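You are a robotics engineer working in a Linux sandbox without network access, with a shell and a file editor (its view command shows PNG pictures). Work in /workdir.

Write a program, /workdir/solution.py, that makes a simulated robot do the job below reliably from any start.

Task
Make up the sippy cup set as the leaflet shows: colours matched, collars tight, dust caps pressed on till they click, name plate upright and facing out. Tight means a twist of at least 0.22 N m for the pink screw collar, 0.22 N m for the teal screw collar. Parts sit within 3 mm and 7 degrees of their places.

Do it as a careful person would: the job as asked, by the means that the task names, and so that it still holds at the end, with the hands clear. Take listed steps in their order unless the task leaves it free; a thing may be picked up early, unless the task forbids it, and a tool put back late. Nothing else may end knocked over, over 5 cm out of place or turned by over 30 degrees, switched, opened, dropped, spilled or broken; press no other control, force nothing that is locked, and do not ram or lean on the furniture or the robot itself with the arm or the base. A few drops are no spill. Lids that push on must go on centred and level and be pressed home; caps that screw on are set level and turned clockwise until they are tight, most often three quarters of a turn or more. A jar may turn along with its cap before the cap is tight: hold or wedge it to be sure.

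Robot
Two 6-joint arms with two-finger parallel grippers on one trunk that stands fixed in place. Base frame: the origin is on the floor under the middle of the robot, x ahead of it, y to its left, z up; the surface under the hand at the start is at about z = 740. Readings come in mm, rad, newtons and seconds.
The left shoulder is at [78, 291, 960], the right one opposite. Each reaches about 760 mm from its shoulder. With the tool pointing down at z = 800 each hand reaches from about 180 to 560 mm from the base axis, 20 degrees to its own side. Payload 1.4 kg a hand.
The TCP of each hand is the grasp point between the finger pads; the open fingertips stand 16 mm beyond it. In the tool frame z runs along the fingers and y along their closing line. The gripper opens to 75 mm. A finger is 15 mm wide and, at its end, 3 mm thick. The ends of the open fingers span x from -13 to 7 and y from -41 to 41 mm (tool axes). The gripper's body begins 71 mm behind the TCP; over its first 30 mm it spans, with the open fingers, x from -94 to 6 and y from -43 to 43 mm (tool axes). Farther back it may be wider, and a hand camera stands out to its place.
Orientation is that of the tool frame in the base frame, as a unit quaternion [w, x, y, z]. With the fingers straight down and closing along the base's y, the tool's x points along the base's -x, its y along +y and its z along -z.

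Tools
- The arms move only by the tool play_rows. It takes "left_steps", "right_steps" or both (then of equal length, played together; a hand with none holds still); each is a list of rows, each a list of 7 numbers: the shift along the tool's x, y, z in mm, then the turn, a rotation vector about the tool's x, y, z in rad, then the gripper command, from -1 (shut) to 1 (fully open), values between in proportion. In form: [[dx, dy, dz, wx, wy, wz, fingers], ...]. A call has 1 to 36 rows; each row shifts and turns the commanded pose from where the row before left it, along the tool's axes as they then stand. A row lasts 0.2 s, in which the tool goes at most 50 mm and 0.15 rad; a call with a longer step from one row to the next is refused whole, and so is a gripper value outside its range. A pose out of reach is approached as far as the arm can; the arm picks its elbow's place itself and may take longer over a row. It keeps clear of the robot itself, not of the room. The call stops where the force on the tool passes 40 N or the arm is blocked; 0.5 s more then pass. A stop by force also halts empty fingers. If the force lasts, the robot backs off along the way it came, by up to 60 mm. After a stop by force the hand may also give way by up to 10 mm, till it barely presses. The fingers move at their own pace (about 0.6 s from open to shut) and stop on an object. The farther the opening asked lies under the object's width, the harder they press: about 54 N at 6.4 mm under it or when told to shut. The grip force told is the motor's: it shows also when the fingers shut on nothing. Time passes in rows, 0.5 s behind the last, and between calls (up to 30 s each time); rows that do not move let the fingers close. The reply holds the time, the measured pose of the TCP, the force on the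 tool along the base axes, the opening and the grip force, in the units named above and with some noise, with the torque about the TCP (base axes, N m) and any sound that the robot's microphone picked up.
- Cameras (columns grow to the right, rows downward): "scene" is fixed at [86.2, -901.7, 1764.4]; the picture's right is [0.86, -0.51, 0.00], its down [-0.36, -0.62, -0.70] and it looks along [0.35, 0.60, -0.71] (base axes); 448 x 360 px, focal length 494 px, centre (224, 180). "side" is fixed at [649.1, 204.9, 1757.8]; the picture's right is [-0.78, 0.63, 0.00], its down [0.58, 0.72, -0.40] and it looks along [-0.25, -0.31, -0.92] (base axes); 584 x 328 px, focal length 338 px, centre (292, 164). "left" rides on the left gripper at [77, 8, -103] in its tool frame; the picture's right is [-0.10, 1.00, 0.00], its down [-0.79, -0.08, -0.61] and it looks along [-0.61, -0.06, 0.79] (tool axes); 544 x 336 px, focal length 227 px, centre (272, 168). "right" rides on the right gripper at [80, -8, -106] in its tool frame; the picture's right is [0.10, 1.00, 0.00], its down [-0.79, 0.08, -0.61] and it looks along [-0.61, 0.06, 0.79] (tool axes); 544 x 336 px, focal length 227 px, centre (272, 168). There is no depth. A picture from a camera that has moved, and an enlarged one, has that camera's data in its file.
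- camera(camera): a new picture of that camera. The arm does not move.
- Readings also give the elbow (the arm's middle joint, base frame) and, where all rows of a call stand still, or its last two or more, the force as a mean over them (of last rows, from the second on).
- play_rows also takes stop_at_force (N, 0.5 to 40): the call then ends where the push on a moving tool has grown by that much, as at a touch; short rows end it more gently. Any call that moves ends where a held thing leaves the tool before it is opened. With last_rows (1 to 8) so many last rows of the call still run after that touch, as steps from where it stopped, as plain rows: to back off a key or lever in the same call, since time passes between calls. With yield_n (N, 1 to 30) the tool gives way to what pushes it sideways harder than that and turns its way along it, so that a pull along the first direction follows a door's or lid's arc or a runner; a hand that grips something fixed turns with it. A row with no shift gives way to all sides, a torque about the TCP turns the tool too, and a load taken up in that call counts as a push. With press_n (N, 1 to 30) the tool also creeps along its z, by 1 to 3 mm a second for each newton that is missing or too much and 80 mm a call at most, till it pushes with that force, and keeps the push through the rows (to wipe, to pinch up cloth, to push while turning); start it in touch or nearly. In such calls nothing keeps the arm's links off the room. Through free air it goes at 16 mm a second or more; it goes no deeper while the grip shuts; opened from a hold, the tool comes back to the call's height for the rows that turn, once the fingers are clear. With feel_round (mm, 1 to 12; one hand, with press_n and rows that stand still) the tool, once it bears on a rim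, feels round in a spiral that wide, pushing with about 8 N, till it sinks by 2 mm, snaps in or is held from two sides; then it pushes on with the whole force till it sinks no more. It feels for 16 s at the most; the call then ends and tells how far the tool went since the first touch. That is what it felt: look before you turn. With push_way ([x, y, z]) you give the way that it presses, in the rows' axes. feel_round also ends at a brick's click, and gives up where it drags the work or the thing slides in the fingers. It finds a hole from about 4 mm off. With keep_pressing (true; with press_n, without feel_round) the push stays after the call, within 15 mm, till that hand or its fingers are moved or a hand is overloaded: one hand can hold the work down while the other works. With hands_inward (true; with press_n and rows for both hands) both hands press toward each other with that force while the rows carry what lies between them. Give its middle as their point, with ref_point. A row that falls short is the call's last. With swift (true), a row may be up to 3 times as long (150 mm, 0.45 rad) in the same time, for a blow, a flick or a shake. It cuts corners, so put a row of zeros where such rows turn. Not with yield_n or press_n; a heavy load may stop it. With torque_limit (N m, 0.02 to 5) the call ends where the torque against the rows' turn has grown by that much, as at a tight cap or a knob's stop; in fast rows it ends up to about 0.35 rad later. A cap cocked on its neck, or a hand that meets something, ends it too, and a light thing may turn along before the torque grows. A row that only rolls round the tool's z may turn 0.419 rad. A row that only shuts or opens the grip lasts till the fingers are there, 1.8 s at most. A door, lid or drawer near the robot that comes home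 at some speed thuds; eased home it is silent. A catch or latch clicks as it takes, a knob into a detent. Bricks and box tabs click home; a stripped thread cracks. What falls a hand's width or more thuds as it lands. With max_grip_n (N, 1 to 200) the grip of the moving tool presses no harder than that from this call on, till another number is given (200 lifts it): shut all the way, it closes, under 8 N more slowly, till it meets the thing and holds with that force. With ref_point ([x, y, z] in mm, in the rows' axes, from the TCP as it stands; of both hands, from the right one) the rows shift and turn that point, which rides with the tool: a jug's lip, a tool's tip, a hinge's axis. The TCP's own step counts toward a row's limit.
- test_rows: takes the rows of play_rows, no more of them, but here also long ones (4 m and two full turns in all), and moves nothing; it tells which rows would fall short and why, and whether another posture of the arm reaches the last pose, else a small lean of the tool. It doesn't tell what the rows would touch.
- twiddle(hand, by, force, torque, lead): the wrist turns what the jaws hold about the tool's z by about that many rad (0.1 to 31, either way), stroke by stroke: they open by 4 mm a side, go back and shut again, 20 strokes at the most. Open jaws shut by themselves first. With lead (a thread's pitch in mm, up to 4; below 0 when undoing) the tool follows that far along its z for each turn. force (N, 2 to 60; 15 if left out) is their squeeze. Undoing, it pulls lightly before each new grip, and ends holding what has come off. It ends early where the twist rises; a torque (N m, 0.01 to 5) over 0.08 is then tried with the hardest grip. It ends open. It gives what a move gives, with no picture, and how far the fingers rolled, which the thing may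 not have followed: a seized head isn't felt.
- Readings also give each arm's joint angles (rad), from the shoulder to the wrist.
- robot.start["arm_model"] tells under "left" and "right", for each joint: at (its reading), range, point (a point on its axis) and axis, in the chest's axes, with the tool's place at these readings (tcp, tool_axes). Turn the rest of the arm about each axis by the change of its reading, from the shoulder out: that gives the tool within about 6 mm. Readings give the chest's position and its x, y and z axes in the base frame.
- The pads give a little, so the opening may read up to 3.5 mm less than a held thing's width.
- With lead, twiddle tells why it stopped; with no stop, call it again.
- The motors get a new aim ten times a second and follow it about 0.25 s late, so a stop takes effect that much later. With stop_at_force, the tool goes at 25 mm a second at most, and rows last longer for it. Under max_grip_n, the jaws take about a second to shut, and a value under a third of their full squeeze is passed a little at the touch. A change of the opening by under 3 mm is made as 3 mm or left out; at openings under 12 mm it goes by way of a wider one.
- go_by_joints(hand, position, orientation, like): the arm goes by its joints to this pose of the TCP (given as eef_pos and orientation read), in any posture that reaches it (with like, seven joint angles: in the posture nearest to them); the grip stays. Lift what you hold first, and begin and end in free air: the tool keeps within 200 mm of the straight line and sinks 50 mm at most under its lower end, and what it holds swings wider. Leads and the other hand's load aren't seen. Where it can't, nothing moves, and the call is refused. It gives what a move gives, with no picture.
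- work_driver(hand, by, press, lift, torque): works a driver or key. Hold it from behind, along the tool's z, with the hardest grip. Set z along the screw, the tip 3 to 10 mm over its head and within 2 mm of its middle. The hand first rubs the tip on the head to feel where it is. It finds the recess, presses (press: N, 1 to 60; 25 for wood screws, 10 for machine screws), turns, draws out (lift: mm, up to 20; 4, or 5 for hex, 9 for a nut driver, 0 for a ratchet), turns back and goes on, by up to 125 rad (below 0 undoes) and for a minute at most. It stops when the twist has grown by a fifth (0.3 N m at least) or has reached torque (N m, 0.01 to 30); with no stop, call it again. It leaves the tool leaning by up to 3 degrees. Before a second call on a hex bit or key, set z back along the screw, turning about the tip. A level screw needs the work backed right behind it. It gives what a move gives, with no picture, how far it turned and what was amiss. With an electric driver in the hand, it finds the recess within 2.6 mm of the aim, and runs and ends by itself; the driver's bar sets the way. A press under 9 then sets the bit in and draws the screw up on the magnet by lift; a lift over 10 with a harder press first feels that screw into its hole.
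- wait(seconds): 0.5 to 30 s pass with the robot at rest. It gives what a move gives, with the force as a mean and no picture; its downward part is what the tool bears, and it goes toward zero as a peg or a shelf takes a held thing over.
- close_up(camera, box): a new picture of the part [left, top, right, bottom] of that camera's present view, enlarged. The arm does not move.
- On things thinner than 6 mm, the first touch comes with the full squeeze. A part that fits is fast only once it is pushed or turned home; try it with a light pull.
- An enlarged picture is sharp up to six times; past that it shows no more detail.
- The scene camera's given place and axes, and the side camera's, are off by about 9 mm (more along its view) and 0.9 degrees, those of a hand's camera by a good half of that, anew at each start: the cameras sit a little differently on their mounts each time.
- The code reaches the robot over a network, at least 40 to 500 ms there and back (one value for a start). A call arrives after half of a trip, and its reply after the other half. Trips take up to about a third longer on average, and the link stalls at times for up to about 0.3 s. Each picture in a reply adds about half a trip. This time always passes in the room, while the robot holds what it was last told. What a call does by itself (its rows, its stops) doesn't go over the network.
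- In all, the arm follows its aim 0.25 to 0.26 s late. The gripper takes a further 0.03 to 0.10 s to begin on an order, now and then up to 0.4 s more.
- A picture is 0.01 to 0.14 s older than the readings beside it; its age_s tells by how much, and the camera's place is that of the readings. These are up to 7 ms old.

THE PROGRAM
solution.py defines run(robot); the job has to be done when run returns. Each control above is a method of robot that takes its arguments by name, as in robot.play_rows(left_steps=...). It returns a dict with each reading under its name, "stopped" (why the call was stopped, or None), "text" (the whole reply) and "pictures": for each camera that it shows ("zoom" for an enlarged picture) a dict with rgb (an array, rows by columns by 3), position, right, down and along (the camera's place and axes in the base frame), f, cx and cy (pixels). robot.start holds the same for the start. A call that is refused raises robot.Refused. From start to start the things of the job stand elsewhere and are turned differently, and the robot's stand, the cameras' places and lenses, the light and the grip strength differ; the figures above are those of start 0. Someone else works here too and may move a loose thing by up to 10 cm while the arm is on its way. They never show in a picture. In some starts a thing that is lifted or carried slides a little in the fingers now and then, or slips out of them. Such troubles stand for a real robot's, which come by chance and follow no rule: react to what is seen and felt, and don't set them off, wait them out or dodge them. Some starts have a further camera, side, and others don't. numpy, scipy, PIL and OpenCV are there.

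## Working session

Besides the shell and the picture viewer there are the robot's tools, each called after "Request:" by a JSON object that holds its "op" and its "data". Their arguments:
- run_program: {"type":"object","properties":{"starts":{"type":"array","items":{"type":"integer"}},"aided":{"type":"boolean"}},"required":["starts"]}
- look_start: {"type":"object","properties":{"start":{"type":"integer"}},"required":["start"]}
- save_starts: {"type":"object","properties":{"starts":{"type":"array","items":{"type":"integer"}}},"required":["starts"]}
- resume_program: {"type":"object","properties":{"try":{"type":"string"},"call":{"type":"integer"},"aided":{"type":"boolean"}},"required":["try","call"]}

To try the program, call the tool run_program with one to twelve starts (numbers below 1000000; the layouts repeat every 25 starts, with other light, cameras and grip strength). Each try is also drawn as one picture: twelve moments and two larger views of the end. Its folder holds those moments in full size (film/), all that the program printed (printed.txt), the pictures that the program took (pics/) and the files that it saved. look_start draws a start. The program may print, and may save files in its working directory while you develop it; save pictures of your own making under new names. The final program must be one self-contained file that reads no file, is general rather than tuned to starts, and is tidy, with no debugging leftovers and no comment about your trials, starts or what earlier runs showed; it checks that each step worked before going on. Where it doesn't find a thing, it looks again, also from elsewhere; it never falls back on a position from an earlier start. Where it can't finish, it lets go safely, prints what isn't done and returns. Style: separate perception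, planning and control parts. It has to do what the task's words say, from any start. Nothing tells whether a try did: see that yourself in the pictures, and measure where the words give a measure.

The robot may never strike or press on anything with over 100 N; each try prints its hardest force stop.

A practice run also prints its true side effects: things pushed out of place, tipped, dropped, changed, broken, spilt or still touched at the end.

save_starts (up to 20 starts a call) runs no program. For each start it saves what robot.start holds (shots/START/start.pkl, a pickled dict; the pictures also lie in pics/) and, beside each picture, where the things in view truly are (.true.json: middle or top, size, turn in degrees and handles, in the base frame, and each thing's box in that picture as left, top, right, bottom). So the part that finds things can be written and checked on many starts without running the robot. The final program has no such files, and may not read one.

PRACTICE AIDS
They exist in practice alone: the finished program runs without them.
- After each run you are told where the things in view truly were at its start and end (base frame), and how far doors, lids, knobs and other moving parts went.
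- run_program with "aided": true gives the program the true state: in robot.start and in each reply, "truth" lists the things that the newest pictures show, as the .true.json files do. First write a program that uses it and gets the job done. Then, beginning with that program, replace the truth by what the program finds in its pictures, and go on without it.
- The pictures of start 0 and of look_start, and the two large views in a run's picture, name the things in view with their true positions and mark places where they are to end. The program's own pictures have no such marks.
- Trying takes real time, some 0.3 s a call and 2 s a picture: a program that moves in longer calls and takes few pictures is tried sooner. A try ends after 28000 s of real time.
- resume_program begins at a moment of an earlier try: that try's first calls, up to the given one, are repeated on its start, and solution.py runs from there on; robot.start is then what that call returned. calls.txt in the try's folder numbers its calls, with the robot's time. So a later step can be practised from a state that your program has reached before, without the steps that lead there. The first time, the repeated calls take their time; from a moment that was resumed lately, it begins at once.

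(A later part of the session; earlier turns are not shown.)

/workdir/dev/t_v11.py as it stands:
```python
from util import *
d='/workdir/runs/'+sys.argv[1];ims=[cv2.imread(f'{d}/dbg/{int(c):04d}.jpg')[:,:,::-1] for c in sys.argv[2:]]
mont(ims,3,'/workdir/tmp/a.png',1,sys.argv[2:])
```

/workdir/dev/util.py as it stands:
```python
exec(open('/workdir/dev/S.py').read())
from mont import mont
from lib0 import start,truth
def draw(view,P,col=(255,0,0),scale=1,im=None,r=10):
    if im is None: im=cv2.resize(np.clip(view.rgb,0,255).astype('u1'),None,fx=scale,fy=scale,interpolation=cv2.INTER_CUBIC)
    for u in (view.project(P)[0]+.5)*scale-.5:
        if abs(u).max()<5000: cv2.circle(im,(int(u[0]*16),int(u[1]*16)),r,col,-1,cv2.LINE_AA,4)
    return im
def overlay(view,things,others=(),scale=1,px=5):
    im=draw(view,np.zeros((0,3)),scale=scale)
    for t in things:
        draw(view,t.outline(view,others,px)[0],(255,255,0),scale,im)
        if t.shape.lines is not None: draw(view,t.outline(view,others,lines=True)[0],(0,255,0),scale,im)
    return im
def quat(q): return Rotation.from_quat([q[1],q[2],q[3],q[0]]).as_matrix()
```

```bash
cd /workdir; cat src/49_eye.py src/47_tracking.py
```

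```text
# ======================================================================
# Perception: what a hand's camera tells.
# ======================================================================

class Eye:
    """The camera on one hand. It keeps track of where that hand truly is."""

    def __init__(self, robot, arm, scene):
        self.robot, self.arm, self.scene = robot, arm, scene
        told_mount = inv(arm.reading) @ View(robot.start["pictures"][arm.side]).pose
        self.calibration = Calibration(arm.linkage, told_mount)
        self.balance, self.fix, self.last_seen = 1.0, np.eye(4), None

    @property
    def tool(self):
        return self.fix @ self.calibration.tool(self.arm.reading)

    def reading_for(self, tool):
        return self.calibration.reading(inv(self.fix) @ tool)

    def picture(self):
        return self.robot.camera(camera=self.arm.side)["pictures"][self.arm.side]

    def adapt(self, pictures):
        """Learns the camera's colour cast and its seat on the hand, from pictures taken with open fingers."""
        self.balance = np.median([white_balance(picture["rgb"]) for picture in pictures], axis=0)
        self.calibration.fit_mount([View(picture, None, self.balance) for picture in pictures])

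    def view(self, picture, pose=None):
        view = View(picture, pose, self.balance)
        view.block_gripper(self.calibration.mount, self.arm.gap)
        return view

    def locate(self, picture, reading, load=()):
        """Makes a view of a picture by finding its camera from the board. Gives it with the camera's doubt.

        Where the board plainly is not where it was expected, it has slid. Where it is not made out, the motors count.
        """
        board, view = self.scene.things["board"], self.view(picture, reading @ self.calibration.mount)
        known = board, self.scene.others(board), [*self.scene.others(), *load]
        prior, doubt = self.calibration.camera(reading)
        fit = locate_camera(view, prior, doubt, *known)
        if fit.quality(board) < PLAIN_FIT:
            far_view = copy.copy(view)
            far = locate_camera(far_view, *self.calibration.camera(reading, slid=True), *known)
            if far.quality(board) > PLAIN_FIT and far.support > 1.3 * fit.support + 5:
                self.calibration.slides += 1
                view, fit = far_view, far
        if fit.quality(board) < BELIEVABLE:
            view.pose = prior
            return view, doubt
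        return view, fit.doubt()

    def overview(self, picture, reading):
        view, doubt = self.locate(picture, reading)
        self.calibration.learn(reading, view.pose, doubt)
        return view

    def close_up(self, view, P):
        """An enlarged view of these points."""
        uv = view.project(P)[0]
        middle, half = (uv.min(0) + uv.max(0)) / 2, np.maximum(np.ptp(uv, axis=0) / 2 + 14, 45)
        middle = np.clip(middle, 30, view.size - 30)
        box = [int(v) for v in (*np.maximum(middle - half, 0), *np.minimum(middle + half, view.size))]
        return self.view(self.robot.close_up(camera=self.arm.side, box=box)["pictures"]["zoom"], view.pose)

    def follow(self, stack, steps, views, load, doubt):
        """Tracks a thing, with others that stand on it. Gives the fit's quality and the camera's doubt."""
        scene, thing = self.scene, stack[0]
        whole, ground = grouped(stack), [scene.things["board"]]
        if scene.is_on_stand(thing):
            rest = grouped([part for part in scene.stack(scene.things["stand"]) if part not in stack])
            ground.append(rest.at(rest.pose))
        quality, doubt = track(whole, steps, views, ground, scene.others(*stack) + load, doubt)
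        thing.pose = unspun(whole.pose, thing.pose) if thing.kind in ROUND else whole.pose
        if thing.kind == "stand":
            scene.carry_riders()
        return quality, doubt

    def look(self, target=None, held=None, steps=(), spot=None):
        """Measures the camera, a held thing and a target, near a spot on it. Tells whether the target is there.

        A weaker fit will do for a part of the set, and for what the look before has shown.
        """
        scene, mount = self.scene, self.calibration.mount
        load = [held.at(self.tool @ held.pose)] if held else []
        view, doubt = self.locate(self.picture(), self.arm.reading, load)
        if target and scene.is_on_stand(target):
            doubt = self.follow(scene.stack(scene.things["stand"]), PUSHED, [view], load, doubt)[1]
        P = [apply(view.pose @ inv(mount), held.skin)] if held else []
        if target:
            P.append(target.skin if spot is None else target.skin[np.linalg.norm(target.skin - spot, axis=1) < 55])
        views = [self.close_up(view, np.vstack(P)), view]
        if held:
            held.pose = track_held(held, views[0], mount, scene.others())[1]
            load = [held.at(view.pose @ inv(mount) @ held.pose)]
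        there = True
        if target:
            if target.kind == "ring" and target.name in scene.riders:
                target.pose = spun(target, views, scene.others())
            stack = scene.stack(target) if target.kind == "cup" else [target]
            quality, doubt = self.follow(stack, steps, views, load, doubt)
            there = quality >= BELIEVABLE * (0.7 if target.name in scene.riders or target is self.last_seen else 1)
            if target.name not in scene.riders and target.kind not in ("stand", "spout", "plate"):
                there = there and colour_share(target, views[:1], scene.others() + load) > 0.15
        self.last_seen = target if there else None
        scene.watch(view, target, load)
        self.calibration.learn(self.arm.reading, view.pose, doubt)
        self.fix = view.pose @ inv(self.calibration.camera(self.arm.reading)[0])
        return there
# ======================================================================
# Perception: following a thing whose pose is roughly known.
# ======================================================================

def compass(count):
    return circle((0, 0, 0), 1.0, 2 * np.pi / (count + 0.5))[0]


# Steps that a thing may have made unseen: pushed aside, spun round, swung in the fingers.
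PUSHED = [np.r_[way * mm, 0, 0, 0] for way in compass(8) for mm in (9, 18)]
PUSHED += [np.r_[0, 0, 0, UP * degrees * DEG] for degrees in (-8, 8)]
SPUN = [np.r_[0, 0, 0, UP * degrees * DEG] for degrees in range(-90, 90, 10)]
SWUNG = [np.r_[0, 0, mm, 0, degrees * DEG, 0] for mm in (0, 7) for degrees in (0, -12, 12, -25, 25, -40, 40)]
SWUNG += [np.r_[0, 0, 0, degrees * DEG, 0, 0] for degrees in (-12, 12)]


def askew(thing):
    """The steps by which a part may be caught askew on its seat. The plate can only be so in its own plane."""
    if thing.kind == "plate":
        along, across = level_frame(0, 0, 0, heading(thing.pose))[:3, :2].T
        return [np.r_[along * mm + UP * lift, across * degrees * DEG]
                for mm in (-8, 0, 8) for lift, degrees in ((0, 0), (7, -9), (7, 9), (14, 0))]
    perches = [(4, 12), (9, 25), (18, 12)] + [(17, 27), (26, 35)] * (thing.kind == "ring")
    steps = [np.r_[0, 0, mm, way * degrees * DEG] for way in compass(8) for mm, degrees in perches]
    steps += [np.r_[0, 0, mm, 0, 0, 0] for mm in (0, 8, 16, 24)] + PUSHED[:-2:4]
    about_rim = lever(thing.middle - thing.pose[:3, 3]) if thing.kind == "ring" else np.eye(6)
    return [about_rim @ step for step in steps]


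def searched(thing, steps, doubt, views, others):
    """Fits a thing that may have made any of these steps. Gives the best fit's quality and the thing."""
    starts = [thing.at(thing.after(step)) for step in steps]
    rough = sorted((best_step(start, draws(doubt, 400), views, others, 2.5) for start in starts), key=lambda r: -r[0])
    return max((settled(thing.at(pose), doubt, views, others) for _, pose in rough[:4]), key=lambda r: r[0])


def spun(ring, views, others):
    """The pose of a ring that may have spun on its cup: that in which most of its edges are found and fewest missed."""
    def score(yaw):
        outlines = [(view, *ring.at(ring.pose @ level_frame(0, 0, 0, yaw)).outline(view, others)) for view in views]
        return sum(edge_scores(view, P, T, P[None], 2.0 * (view.f / 230) ** 0.5)[0] - len(P) / 2
                   for view, P, T in outlines if len(P)) - abs(yaw)

    return ring.pose @ level_frame(0, 0, 0, max(np.radians(np.arange(-90, 90, 3)), key=score))


def clearly_better(quality, than):
    return quality > max(1.15 * than + 0.02, BELIEVABLE)


def pinched(plate):
    """A held plate set flat between the pads, which leave it free only in its own plane."""
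    normal = plate.pose[:3, 1]
    pose = turned(plate.pose, rotvec(rot_between(normal, np.sign(normal) * [0, 1, 0])), PAD_MIDDLE)
    return plate.at(shifted(pose, [0, -pose[1, 3], 0]), spread((1, 0.35, 1), (0.5, 0.5, 0.4)))


def track_held(held, view, mount, others):
    """The quality of a held thing's fit and its pose in the tool frame.

    The plate is seen edge on, so that a slot behind it and many far poses fit about as well as the truth.
    """
    tool, flat = view.pose @ inv(mount), held.kind == "plate"
    others = [other.at(inv(tool) @ other.pose) for other in others]
    trial = pinched(held) if flat else held.at(held.pose, spread((1.5, 0.7, 1.5), (2.5, 4, 1.5)))
    view = copy.copy(view)
    view.pose, trial.pivot = mount, apply(inv(held.pose), PAD_MIDDLE)
    quality = Fit([view], [trial], others).run(1.5 if flat else 2.5).quality(trial)
    if not flat or quality < BELIEVABLE:
        far_quality, far = searched(trial, SWUNG, spread((4, 1, 4), (3, 6, 3)), [view], others)
        if clearly_better(far_quality, quality):
            return far_quality, far.pose
    return quality, trial.pose


def track(thing, steps, views, ground, others, camera_doubt):
    """Fits a thing near its known pose or after one of these steps, and the camera to it and the things of the ground.

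    Gives the fit's quality and what doubt is left about the camera.
    """
    offset = lever(thing.middle - views[0].eye)
    doubt = thing.doubt + offset @ camera_doubt @ offset.T
    trial, expected = thing.at(thing.pose, doubt), thing.hub
    trial.pose = best_step(trial, draws(doubt, 600), views[:1], others, 1.5)[1]
    quality = Fit(views[:1], [trial], others).run(2.5).quality(trial)
    if steps and quality < PLAIN_FIT:
        free = np.linalg.pinv(steps, 1e-5) @ steps
        far_quality, far = searched(thing, steps, doubt + free @ spread(2.5, 5) @ free, views[:1], others)
        if clearly_better(far_quality, quality):
            quality, trial, expected = far_quality, far, nudged(expected, free @ difference(far.hub, expected))
    if quality < 0.7 * BELIEVABLE:
        return quality, camera_doubt
    trial.doubt = thing.doubt
    fit = Fit(views, [trial, *ground], [trial, *others], 4 * camera_doubt, priors={trial.name: expected}).run(1.5)
    thing.pose = trial.pose
    return quality, fit.doubt()


def has_strayed(thing, view, others):
    """Whether a view plainly shows that a thing is no longer where it was."""
    if length(thing.middle - view.eye) > 400 or len(thing.outline(view, others)[0]) < 25:
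        return False
    trial = thing.at(thing.pose, spread(2, 2))
    return Fit([view], [trial], others).run(4).quality(trial) < 0.9 * BELIEVABLE


def sits(thing, pose):
    """Whether a thing is at a pose, as nearly as a look can tell. The plate's slot holds it lengthwise."""
    miss = apply(inv(pose), thing.pose[:3, 3]) * (0.4 if thing.kind == "plate" else 1, 1, 1)
    return length(miss) < 3.5 and angle_between(thing.pose[:3, 2], pose[:3, 2]) < 9 * DEG
```

```bash
cd /workdir; dev/py t_v11.py 042_start240 959 974 980 1000 1006 1021 1030 1053 1058 && echo ok
```

```text
ok
```

View /workdir/tmp/a.png

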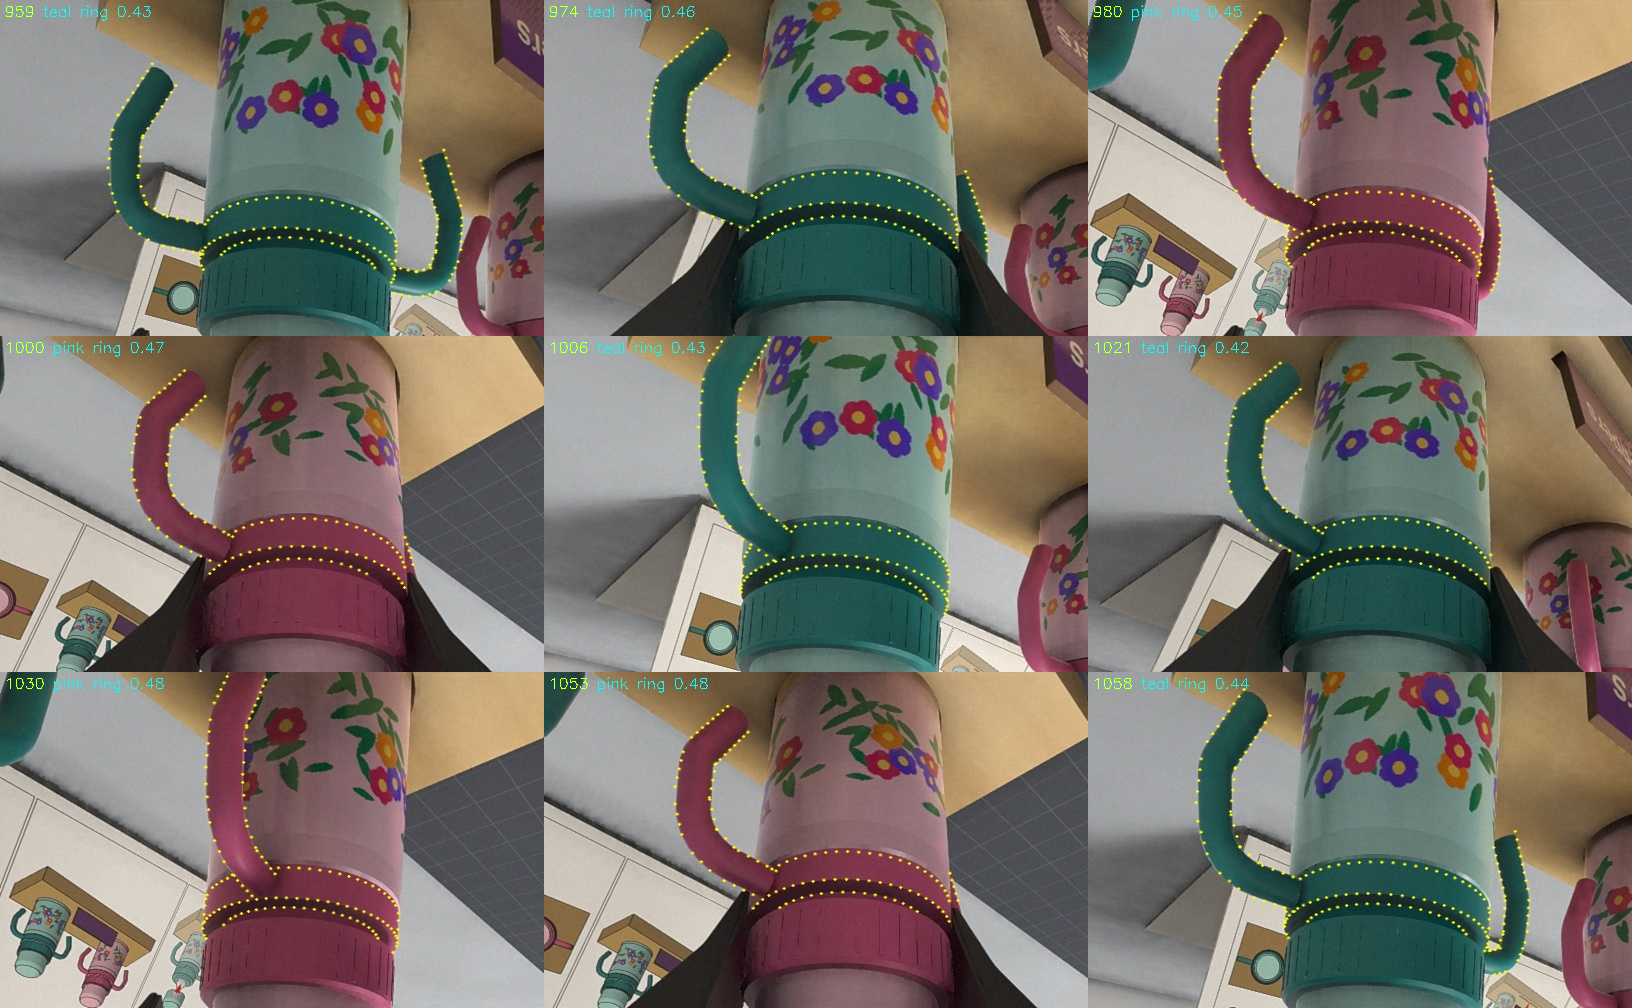

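```bash
cd /workdir; cat src/00_head.py src/10_geometry.py src/15_linkage.py src/20_shapes.py src/30_models.py src/32_gripper.py
```

```text
"""Makes up the sippy cup set as its leaflet shows."""

import collections
import contextlib
import copy
import functools
import itertools
import re

import cv2
import numpy as np
from scipy import linalg, ndimage
from scipy.spatial.transform import Rotation
# ======================================================================
# Geometry. Lengths are mm, angles rad, poses 4x4 matrices.
# ======================================================================

UP = np.array([0.0, 0.0, 1.0])
DEG = np.pi / 180


def unit(v):
    v = np.asarray(v, float)
    return v / (np.linalg.norm(v, axis=-1, keepdims=True) + 1e-12)


def length(v):
    return float(np.linalg.norm(v))


def wrap(angle, period=2 * np.pi):
    return (angle + period / 2) % period - period / 2


def rot(vector):
    return cv2.Rodrigues(np.array(vector, float))[0]


def rotvec(R):
    return Rotation.from_matrix(R).as_rotvec()


def rot_between(a, b):
    """The smallest rotation that takes direction a to direction b."""
    a, b = unit(a), unit(b)
    axis = np.cross(a, b)
    if length(axis) < 1e-6 and a @ b < 0:
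        axis = np.cross(a, [0.6, 0.8, 0.01]) * 1e-9
    return rot(axis / (length(axis) + 1e-30) * np.arctan2(length(axis), a @ b))


def angle_between(a, b):
    return float(np.arccos(np.clip(unit(a) @ unit(b), -1, 1)))


def frame(p=(0, 0, 0), R=None):
    T = np.eye(4)
    T[:3, 3] = p
    if R is not None:
        T[:3, :3] = R
    return T


def level_frame(x, y, z, yaw=0.0):
    return frame((x, y, z), rot(UP * yaw))


def inv(T):
    return frame(-T[:3, :3].T @ T[:3, 3], T[:3, :3].T)


def apply(T, points):
    return np.asarray(points, float) @ T[:3, :3].T + T[:3, 3]


def shifted(T, shift):
    return frame(T[:3, 3] + shift, T[:3, :3])


def turned(T, vector, about=None):
    """T turned by a rotation vector of the outer frame, about a point (its own origin by default)."""
    about = T[:3, 3] if about is None else np.asarray(about, float)
    R = rot(vector)
    return frame(about + R @ (T[:3, 3] - about), R @ T[:3, :3])


def nudged(T, step):
    """T shifted by step[:3] and turned by step[3:], both in the outer frame."""
    return shifted(turned(T, step[3:]), step[:3])


def unspun(T, like):
    """T turned about its own z so that it differs least from a like pose."""
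    return frame(T[:3, 3], rot_between(like[:3, 2], T[:3, 2]) @ like[:3, :3])


def difference(A, B):
    """The step that nudges B into A."""
    return np.r_[A[:3, 3] - B[:3, 3], rotvec(A[:3, :3] @ B[:3, :3].T)]


def heading(T):
    return float(np.arctan2(T[1, 0], T[0, 0]))


def lean(T):
    return angle_between(T[:3, 2], UP)


def between(A, B, share):
    return nudged(A, share * difference(B, A))


def lever(arm):
    """What a small step of a body is at a point that lies arm away from its origin."""
    A = np.eye(6)
    A[:3, 3:] = np.cross(np.eye(3), arm).T
    return A


def pointing(position, yaw, tilt):
    """A tool pose with the fingers down, tilted outward and then yawed."""
    return frame(position, rot(UP * yaw) @ rot([0, -tilt, 0]) @ np.diag([-1.0, 1.0, -1.0]))
# ======================================================================
# Kinematics of one arm: a yaw, three pitches, a sideways tilt and a roll.
# ======================================================================

JOINTS = [0, 1, 3, 4, 5, 6]


def signed_angle(a, b, axis):
    return np.arctan2(np.sum(np.cross(a, b) * axis, -1), np.sum(a * b, -1))


class Linkage:
    """Forward and inverse kinematics, for many poses at once.

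    Where the arm truly has its tool at a pose, its motors read base_offset @ pose @ tool_offset.
    """

    def __init__(self, model, chest):
        self.rest = np.array(model["at"])[JOINTS]
        self.low, self.high = np.array(model["range"])[JOINTS].T
        self.points = apply(chest, model["point"])[JOINTS]
        self.axes = unit(np.array(model["axis"])[JOINTS] @ chest[:3, :3].T)
        self.tool = chest @ frame(model["tcp"], Rotation.from_matrix(np.transpose(model["tool_axes"])).as_matrix())
        self.base, self.base_offset, self.tool_offset = self.points[0], np.eye(4), np.eye(4)
        wrist = self.points[5] + self.axes[5] * ((self.points[4] - self.points[5]) @ self.axes[5])
        self.wrist = apply(inv(self.tool), wrist)
        out = np.cross(self.axes[1], UP)
        self.bearing = np.arctan2(out[1], out[0])
        flat = [self.in_plane(p - self.base, out) for p in (*self.points[1:4], wrist)]
        self.shoulder, (self.upper, self.fore, self.hand) = flat[0], np.diff(flat)
        self.low[2] = self.rest[2] - np.angle(self.fore / self.upper)
        z = self.tool[:3, 2]
        self.sense = np.sign(np.sum(self.axes * [UP, *self.axes[1:4], np.cross(self.axes[1], z), z], 1))
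        self.wrist_rest = np.zeros(3)
        self.wrist_rest = self.wrist_angles(self.tool[None], out[None])[0]

    @staticmethod
    def in_plane(v, out):
        """A vector in the arm's upright plane as a complex number, so that pitching multiplies it."""
        return v[..., 2] + 1j * np.sum(v * out, -1)

    def wrist_angles(self, T, out):
        across, z = np.cross(UP, out), T[:, :3, 2]
        hinge = unit(np.cross(across, z))
        angles = np.c_[np.angle(self.in_plane(hinge, out)), signed_angle(across, z, hinge),
                       signed_angle(hinge, T[:, :3, 1], z)]
        return wrap(angles - self.wrist_rest)

    def inverse(self, T):
        """Joint angles for poses (n, 4, 4); a pose out of reach gets an elbow beyond its limit."""
        T = self.base_offset @ T @ self.tool_offset
        wrist = T[:, :3, :3] @ self.wrist + T[:, :3, 3] - self.base
        out = unit(wrist * [1, 1, 0])
        pitch, tilt, roll = self.wrist_angles(T, out).T
        span = self.in_plane(wrist, out) - self.hand * np.exp(1j * pitch) - self.shoulder
        a, b = abs(self.upper), abs(self.fore)
        cosine = (abs(span) ** 2 - a * a - b * b) / (2 * a * b)
        bend = np.arccos(np.clip(cosine, -1, 1))
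        elbow = bend - np.angle(self.fore / self.upper)
        shoulder = np.angle(span / (a + b * np.exp(1j * bend)) / self.upper)
        yaw = np.arctan2(out[:, 1], out[:, 0]) - self.bearing
        q = wrap(self.rest + self.sense * np.c_[yaw, shoulder, elbow, pitch - shoulder - elbow, tilt, roll])
        q[:, 2] -= np.maximum(cosine - 1, 0)
        return q

    def room(self, q):
        """How far joint angles stay inside their limits (rad); a nearly straight elbow counts as one."""
        gaps = np.minimum(q - self.low - [0, 0, 0.33, 0, 0.3, 0], self.high - q - [0, 0, 0, 0, 0.3, 0])
        return gaps.min(-1)

    def links(self, q):
        """How each of the six links has moved from its rest, for joint angles (n, 6)."""
        moved, links = inv(self.base_offset), []
        for angle, axis, point in zip((q - self.rest).T, self.axes, self.points):
            T = np.tile(np.eye(4), (len(q), 1, 1))
            T[:, :3, :3] = Rotation.from_rotvec(angle[:, None] * axis).as_matrix()
            T[:, :3, 3] = point - T[:, :3, :3] @ point
            moved = moved @ T
            links.append(moved)
        return links

    def forward(self, q):
        return self.links(q)[-1] @ self.tool @ inv(self.tool_offset)
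# ======================================================================
# Shapes. Each solid gives its signed distance and the edges an eye sees.
# ======================================================================

def stroke(a, b, spacing, margin=0.0):
    """Points and tangents along the line from a to b."""
    a, b = np.asarray(a, float), np.asarray(b, float)
    span = length(b - a)
    n = max(1, int(round((span - 2 * margin) / spacing)))
    along = margin + (np.arange(n) + 0.5) / n * (span - 2 * margin)
    way = (b - a) / span
    return a + along[:, None] * way, np.tile(way, (n, 1))


def circle(centre, radius, spacing):
    n = max(8, int(2 * np.pi * radius / spacing))
    a = (np.arange(n) + 0.5) * 2 * np.pi / n
    out = np.c_[np.cos(a), np.sin(a), np.zeros(n)]
    return np.asarray(centre) + radius * out, np.cross(UP, out)


def joined(strokes):
    if not strokes:
        return np.zeros((0, 3)), np.zeros((0, 3))
    return np.vstack([s[0] for s in strokes]), np.vstack([s[1] for s in strokes])


class Lathe:
    """A solid of revolution about z. The profile (r, z) runs anticlockwise."""

    CELL = 0.25
    CREASE = 50 * DEG

    def __init__(self, profile):
        self.profile = np.array(profile, float)
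        step = np.roll(self.profile, -1, 0) - self.profile
        self.normals = unit(np.c_[step[:, 1], -step[:, 0]])
        self.corner = np.array([0.0, self.profile[:, 1].min() - 2])
        cols, rows = ((self.profile.max(0) + 2 - self.corner) / self.CELL).astype(int)
        solid = np.zeros((rows, cols), np.uint8)
        cv2.fillPoly(solid, [np.round((self.profile - self.corner) / self.CELL * 16).astype(np.int32)], 1, shift=4)
        self.table = (ndimage.distance_transform_edt(1 - solid) - ndimage.distance_transform_edt(solid)) * self.CELL

    def distance(self, P):
        r = np.hypot(P[..., 0], P[..., 1]) / self.CELL
        z = (P[..., 2] - self.corner[1]) / self.CELL
        col = np.minimum(r + 0.5, self.table.shape[1] - 1).astype(int)
        row = np.clip(z + 0.5, 0, self.table.shape[0] - 1).astype(int)
        return self.table[row, col] + np.maximum(np.hypot(r - col, z - row) - 1, 0) * self.CELL

    def edges(self, eye, spacing):
        strokes = []
        reach, bearing = np.hypot(eye[0], eye[1]) + 1e-9, np.arctan2(eye[1], eye[0])
        for i, (r, z) in enumerate(self.profile):
            before, after = self.normals[i - 1], self.normals[i]
            r2, z2 = self.profile[(i + 1) % len(self.profile)]
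            bend = np.arctan2(before[0] * after[1] - before[1] * after[0], before @ after)
            if r > 0 and bend > 0:
                P, T = circle((0, 0, z), r, spacing)
                outward = P[:, :2] @ eye[:2] / r - r
                faces = [n[0] * outward + n[1] * (eye[2] - z) > 0 for n in (before, after)]
                seen = faces[0] | faces[1] if bend > self.CREASE else faces[0] ^ faces[1]
                strokes.append((P[seen], T[seen]))
            if after[0] > 0.05:
                cosine = (r + after[1] / after[0] * (z - eye[2])) / reach
                if abs(cosine) < 1 and np.hypot(r2 - r, z2 - z) > 0.4 * spacing:
                    for a in bearing + np.arccos(cosine) * np.array([-1, 1]):
                        c, s = np.cos(a), np.sin(a)
                        strokes.append(stroke((r * c, r * s, z), (r2 * c, r2 * s, z2), spacing))
        return joined(strokes)

    def skin(self, spacing):
        rings = [stroke(np.r_[a, 0], np.r_[b, 0], spacing)[0]
                 for a, b in zip(self.profile, np.roll(self.profile, -1, 0)) if a[0] + b[0] > 0]
        return np.vstack([circle((0, 0, z), r, spacing)[0] for r, z, _ in np.vstack(rings)])


class Box:
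    """A block from corner low to corner high."""

    def __init__(self, low, high):
        self.low, self.high = np.array(low, float), np.array(high, float)

    def distance(self, P):
        q = np.maximum(self.low - P, P - self.high)
        return np.linalg.norm(np.maximum(q, 0), axis=-1) + np.minimum(q.max(-1), 0)

    def hides(self, P, eye, depth):
        way = eye - P + 1e-9
        a, b = (self.low + depth - P) / way, (self.high - depth - P) / way
        return np.maximum(np.minimum(a, b).max(1), 0) < np.minimum(np.maximum(a, b).min(1), 1)

    def edges(self, eye, spacing):
        strokes = []
        ends, facing = (self.low, self.high), (eye < self.low, eye > self.high)
        for k, s, t in itertools.product(range(3), (0, 1), (0, 1)):
            i, j = (k + 1) % 3, (k + 2) % 3
            if facing[s][i] or facing[t][j]:
                a, b = self.low.copy(), self.high.copy()
                a[i] = b[i] = ends[s][i]
                a[j] = b[j] = ends[t][j]
                strokes.append(stroke(a, b, spacing, min(1.0, (b[k] - a[k]) / 4)))
        return joined(strokes)

    def skin(self, spacing):
        axes = [np.linspace(a, b, int((b - a) / spacing) + 2) for a, b in zip(self.low, self.high)]
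        P = np.stack(np.meshgrid(*axes), -1).reshape(-1, 3)
        return P[self.distance(P) > -0.01]


class Tube:
    """A round bar along a polyline."""

    def __init__(self, path, radius):
        self.path, self.radius = np.array(path, float), radius

    def distance(self, P):
        best = np.full(P.shape[:-1], np.inf)
        for a, b in zip(self.path, self.path[1:]):
            t = np.clip((P - a) @ (b - a) / ((b - a) @ (b - a)), 0, 1)
            best = np.minimum(best, np.linalg.norm(P - a - t[..., None] * (b - a), axis=-1))
        return best - self.radius

    def spine(self, spacing):
        return joined([stroke(a, b, spacing) for a, b in zip(self.path, self.path[1:])])

    def edges(self, eye, spacing):
        P, T = self.spine(spacing)
        side = unit(np.cross(T, eye - P)) * self.radius
        return np.vstack([P + side, P - side]), np.vstack([T, T])

    def skin(self, spacing):
        P, T = self.spine(spacing)
        u = unit(np.cross(T, [0.01, 1, 0.02])) * self.radius
        return np.vstack([P + u, P - u, P + np.cross(T, u), P - np.cross(T, u)])


class Shape:
    """Solids in one frame, with further edges (functions of the spacing) and thin lines drawn on them."""

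    def __init__(self, *solids, marks=(), lines=None):
        self.solids, self.marks, self.lines = solids, marks, lines
        self.skin = np.vstack([s.skin(5.0) for s in solids])
        self.sparse = self.skin[np.random.default_rng(0).permutation(len(self.skin))[:120]]
        self.middle = (self.skin.min(0) + self.skin.max(0)) / 2
        self.radius = np.linalg.norm(self.skin - self.middle, axis=1).max() + 1

    def distance(self, P):
        return np.min([s.distance(P) for s in self.solids], axis=0)

    def hides(self, P, eye, depth=0.35):
        """Which points have this shape between them and the eye."""
        if all(isinstance(s, Box) for s in self.solids):
            return np.any([s.hides(P, eye, depth) for s in self.solids], axis=0)
        way = unit(eye - P)
        nearest = np.einsum("ij,ij->i", self.middle - P, way)
        half = self.radius ** 2 - np.sum((P + nearest[:, None] * way - self.middle) ** 2, axis=1)
        half = np.sqrt(np.maximum(half, 0))
        first, last = np.maximum(nearest - half, 0.8), nearest + half
        hidden = np.zeros(len(P), bool)
        cut = last > first
        if cut.any():
            t = first[cut, None] + (last - first)[cut, None] * np.linspace(0, 1, 36) ** 1.5
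            hidden[cut] = self.distance(P[cut, None] + t[..., None] * way[cut, None]).min(1) < -depth
        return hidden

    def edges(self, eye, spacing):
        P, T = joined([s.edges(eye, spacing) for s in self.solids] + [m(spacing) for m in self.marks])
        seen = ~self.hides(P, eye)
        return P[seen], T[seen]
# ======================================================================
# The things of the job, each in its own frame with z up from its foot.
# ======================================================================

TABLE_Z = 740.0
BOARD_SIZE = (740.0, 220.0, 9.0)
BOARD_Z = TABLE_Z + BOARD_SIZE[2]
GRID = 20.0
HOLDER_AT, HOLDER_SIZE = np.array([270.0, -70.0, 0.0]), np.array([106.0, 22.0, 14.0])
STAND_SIZE = (250.0, 105.0, 26.0)
WELLS = {"pink": (-68.0, 7.0), "teal": (68.0, 7.0)}
WELL_RADIUS, WELL_FLOOR = 29.5, 12.0
SLOT_Y, SLOT_HALF, SLOT_FLOOR = -40.0, (45.5, 1.9), 12.0
SLOT_DEPTH = STAND_SIZE[2] - SLOT_FLOOR
PLATE_SIZE = (90.0, 3.0, 46.0)
CUP_SHOULDER = 86.0
RING_ON_BLOCK = 49.0
# What each part goes on, and how high its foot then sits over the foot of that.
SEATS = {"ring": ("cup", 86.5), "spout": ("cup", 104.3), "collar": ("cup", 105.5), "cap": ("collar", 16.0)}
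COLLAR_DOWN, THREAD_PITCH = 100.0, 3.7
CAP_HEIGHT = 34.0
ROUND = ("cup", "spout", "collar", "cap")


def cuboid(size, foot=(0, 0, 0)):
    return Box(foot + np.multiply(size, (-0.5, -0.5, 0)), foot + np.multiply(size, (0.5, 0.5, 1)))


def stand_marks(spacing):
    top = STAND_SIZE[2]
    x, y = SLOT_HALF
    wells = [circle((wx, wy, top), WELL_RADIUS, spacing) for wx, wy in WELLS.values()]
    sides = [stroke((-x, SLOT_Y + s * y, top), (x, SLOT_Y + s * y, top), spacing) for s in (-1, 1)]
    ends = [stroke((s * x, SLOT_Y - y, top), (s * x, SLOT_Y + y, top), spacing) for s in (-1, 1)]
    return joined(wells + sides + ends)


def grid_lines():
    """The middle of every side of the board's squares."""
    x, y = (int(s / 2 / GRID) * GRID for s in BOARD_SIZE[:2])
    return joined([stroke((-x, v, 0), (x, v, 0), GRID) for v in np.arange(-y, y + 1, GRID)]
                  + [stroke((v, -y, 0), (v, y, 0), GRID) for v in np.arange(-x, x + 1, GRID)])


# The foot of a ring is the underside of its rim, so that its handles hang below that.
HANDLE = np.array([(27, 0, 4), (41, 0, 4), (48.5, 0, 0.5), (52.5, 0, -9), (52.5, 0, -23), (44, 0, -43.5)])

SHAPES = {
    "board": Shape(cuboid(BOARD_SIZE, (0, 0, -BOARD_SIZE[2])), cuboid(HOLDER_SIZE, HOLDER_AT), lines=grid_lines()),
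    "stand": Shape(cuboid(STAND_SIZE), marks=[stand_marks]),
    "block": Shape(Lathe([(0, 0), (27, 0), (27, 49), (21, 49), (21, 54), (0, 54)])),
    "cup": Shape(Lathe([(0, 0), (27, 0), (29, 3), (29, 84.8), (28, 86), (22.2, 86), (22.2, 110), (19.5, 110),
                        (19.5, 80), (0, 80)])),
    "ring": Shape(Lathe([(23.6, 0), (29, 0), (29, 8), (23.6, 8)]), Tube(HANDLE, 4), Tube(HANDLE * [-1, 1, 1], 4)),
    "spout": Shape(Lathe([(0, 0), (17.5, 0), (17.5, 5.7), (22.2, 5.7), (22.2, 8.7), (11.5, 8.7), (11.5, 23.4),
                          (5.6, 34.4), (5.1, 35.7), (0, 35.7)])),
    "collar": Shape(Lathe([(23, 0), (28, 0), (28, 15), (27, 16), (20.4, 16), (20.4, 21), (12.6, 21), (12.6, 13),
                           (23, 13)])),
    "cap": Shape(Lathe([(22, 0), (24, 0), (23.9, 23.3), (22.3, 27.6), (19.5, 30.4), (10, 33.4), (0, 34), (0, 32),
                        (19, 28), (22, 23)])),
    "plate": Shape(cuboid(PLATE_SIZE)),
}
# ======================================================================
# The gripper, in the tool frame. A finger's y counts from its inner face.
# ======================================================================

OPENING = 75.0
FINGER_FRONT = 8.0
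PAD_MIDDLE, CAMERA_AT = np.array([0.0, 0.0, 9.0]), np.array([78.0, 0.0, -104.0])
FINGER_BACK_EDGE = np.array([(6.7, 1.5, 14.8), (7.15, 6.4, -13.9), (7.6, 23.0, -54.8)])
FINGER_FAR_EDGE = np.array([(-6.4, -0.15, 14.5), (-23.85, 0.15, -5.8), (-55.9, 2.6, -41.5)])
# Cross sections from the tip back: z, x of the far edge, and the thickness at the near and at the far edge.
FINGER_SECTIONS = np.array([(16, -7, 3, 3), (-6, -24, 6, 4), (-14, -32, 7, 4), (-41, -57, 18, 7),
                            (-52, -94, 24, 10), (-71, -94, 27, 10)], float)


def both_fingers(points, gap):
    side = np.asarray(points, float) + [0, gap / 2, 0]
    return np.stack([side, side * [1, -1, 1]])


def finger_section(z, far, near_thickness, far_thickness):
    return np.array([(7, 0, z), (7, near_thickness, z), (far, far_thickness, z), (far, 0, z)])


class Fingers:
    """The outline that the open fingers show to their camera."""

    lines, middle, radius = None, np.zeros(3), 40.0

    def distance(self, P):
        return np.linalg.norm(P, axis=-1) - self.radius

    def edges(self, eye, spacing):
        tip = both_fingers([(6.1, 0.3, 13.9), (6.1, 2.1, 13.9)], OPENING)
        chains = [*both_fingers(FINGER_BACK_EDGE, OPENING), *both_fingers(FINGER_FAR_EDGE, OPENING), *tip]
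        return joined([stroke(a, b, spacing / 2, 0.3) for chain in chains for a, b in zip(chain, chain[1:])])


SHAPES["fingers"] = Fingers()


def gripper_pieces(gap):
    """Corners of convex pieces that together cover the gripper."""
    sections = [finger_section(*s) for s in FINGER_SECTIONS]
    pieces = [piece for a, b in zip(sections, sections[1:]) for piece in both_fingers(np.vstack([a, b]), gap)]
    return pieces + [np.array(list(itertools.product((-94, 7), (-50, 50), (-58, -75))), float)]


BODY, CAMERA = Box((-94, -43, -165), (6, 43, -68)), Box((62, -24, -124), (98, 24, -90))
# The robot's own front in the base frame: the shelf that the arms stand on, and their feet.
TRUNK = Shape(Box((0, -432, 700), (163, 432, 853)), Box((0, -360, 853), (120, 360, 990)))


@functools.cache
def gripper_skin(gap):
    """Points on the fingers, the body, the wrist and the camera, for collision checks."""
    finger = []
    for z in (16, 12, 8, 3, -3, -10, -18, -27, -36, -45, -55, -68):
        corners = finger_section(*[np.interp(-z, -FINGER_SECTIONS[:, 0], column) for column in FINGER_SECTIONS.T])
        for a, b in ((corners[0], corners[3]), (corners[1], corners[2])):
            finger += list(np.linspace(a, b, int(length(b - a) / (6 if z > 0 else 14)) + 2))
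    rod = stroke((10, 0, -115), (62, 0, -115), 14)[0]
    return np.vstack([*both_fingers(finger, gap), BODY.skin(22), CAMERA.skin(18), rod])
```

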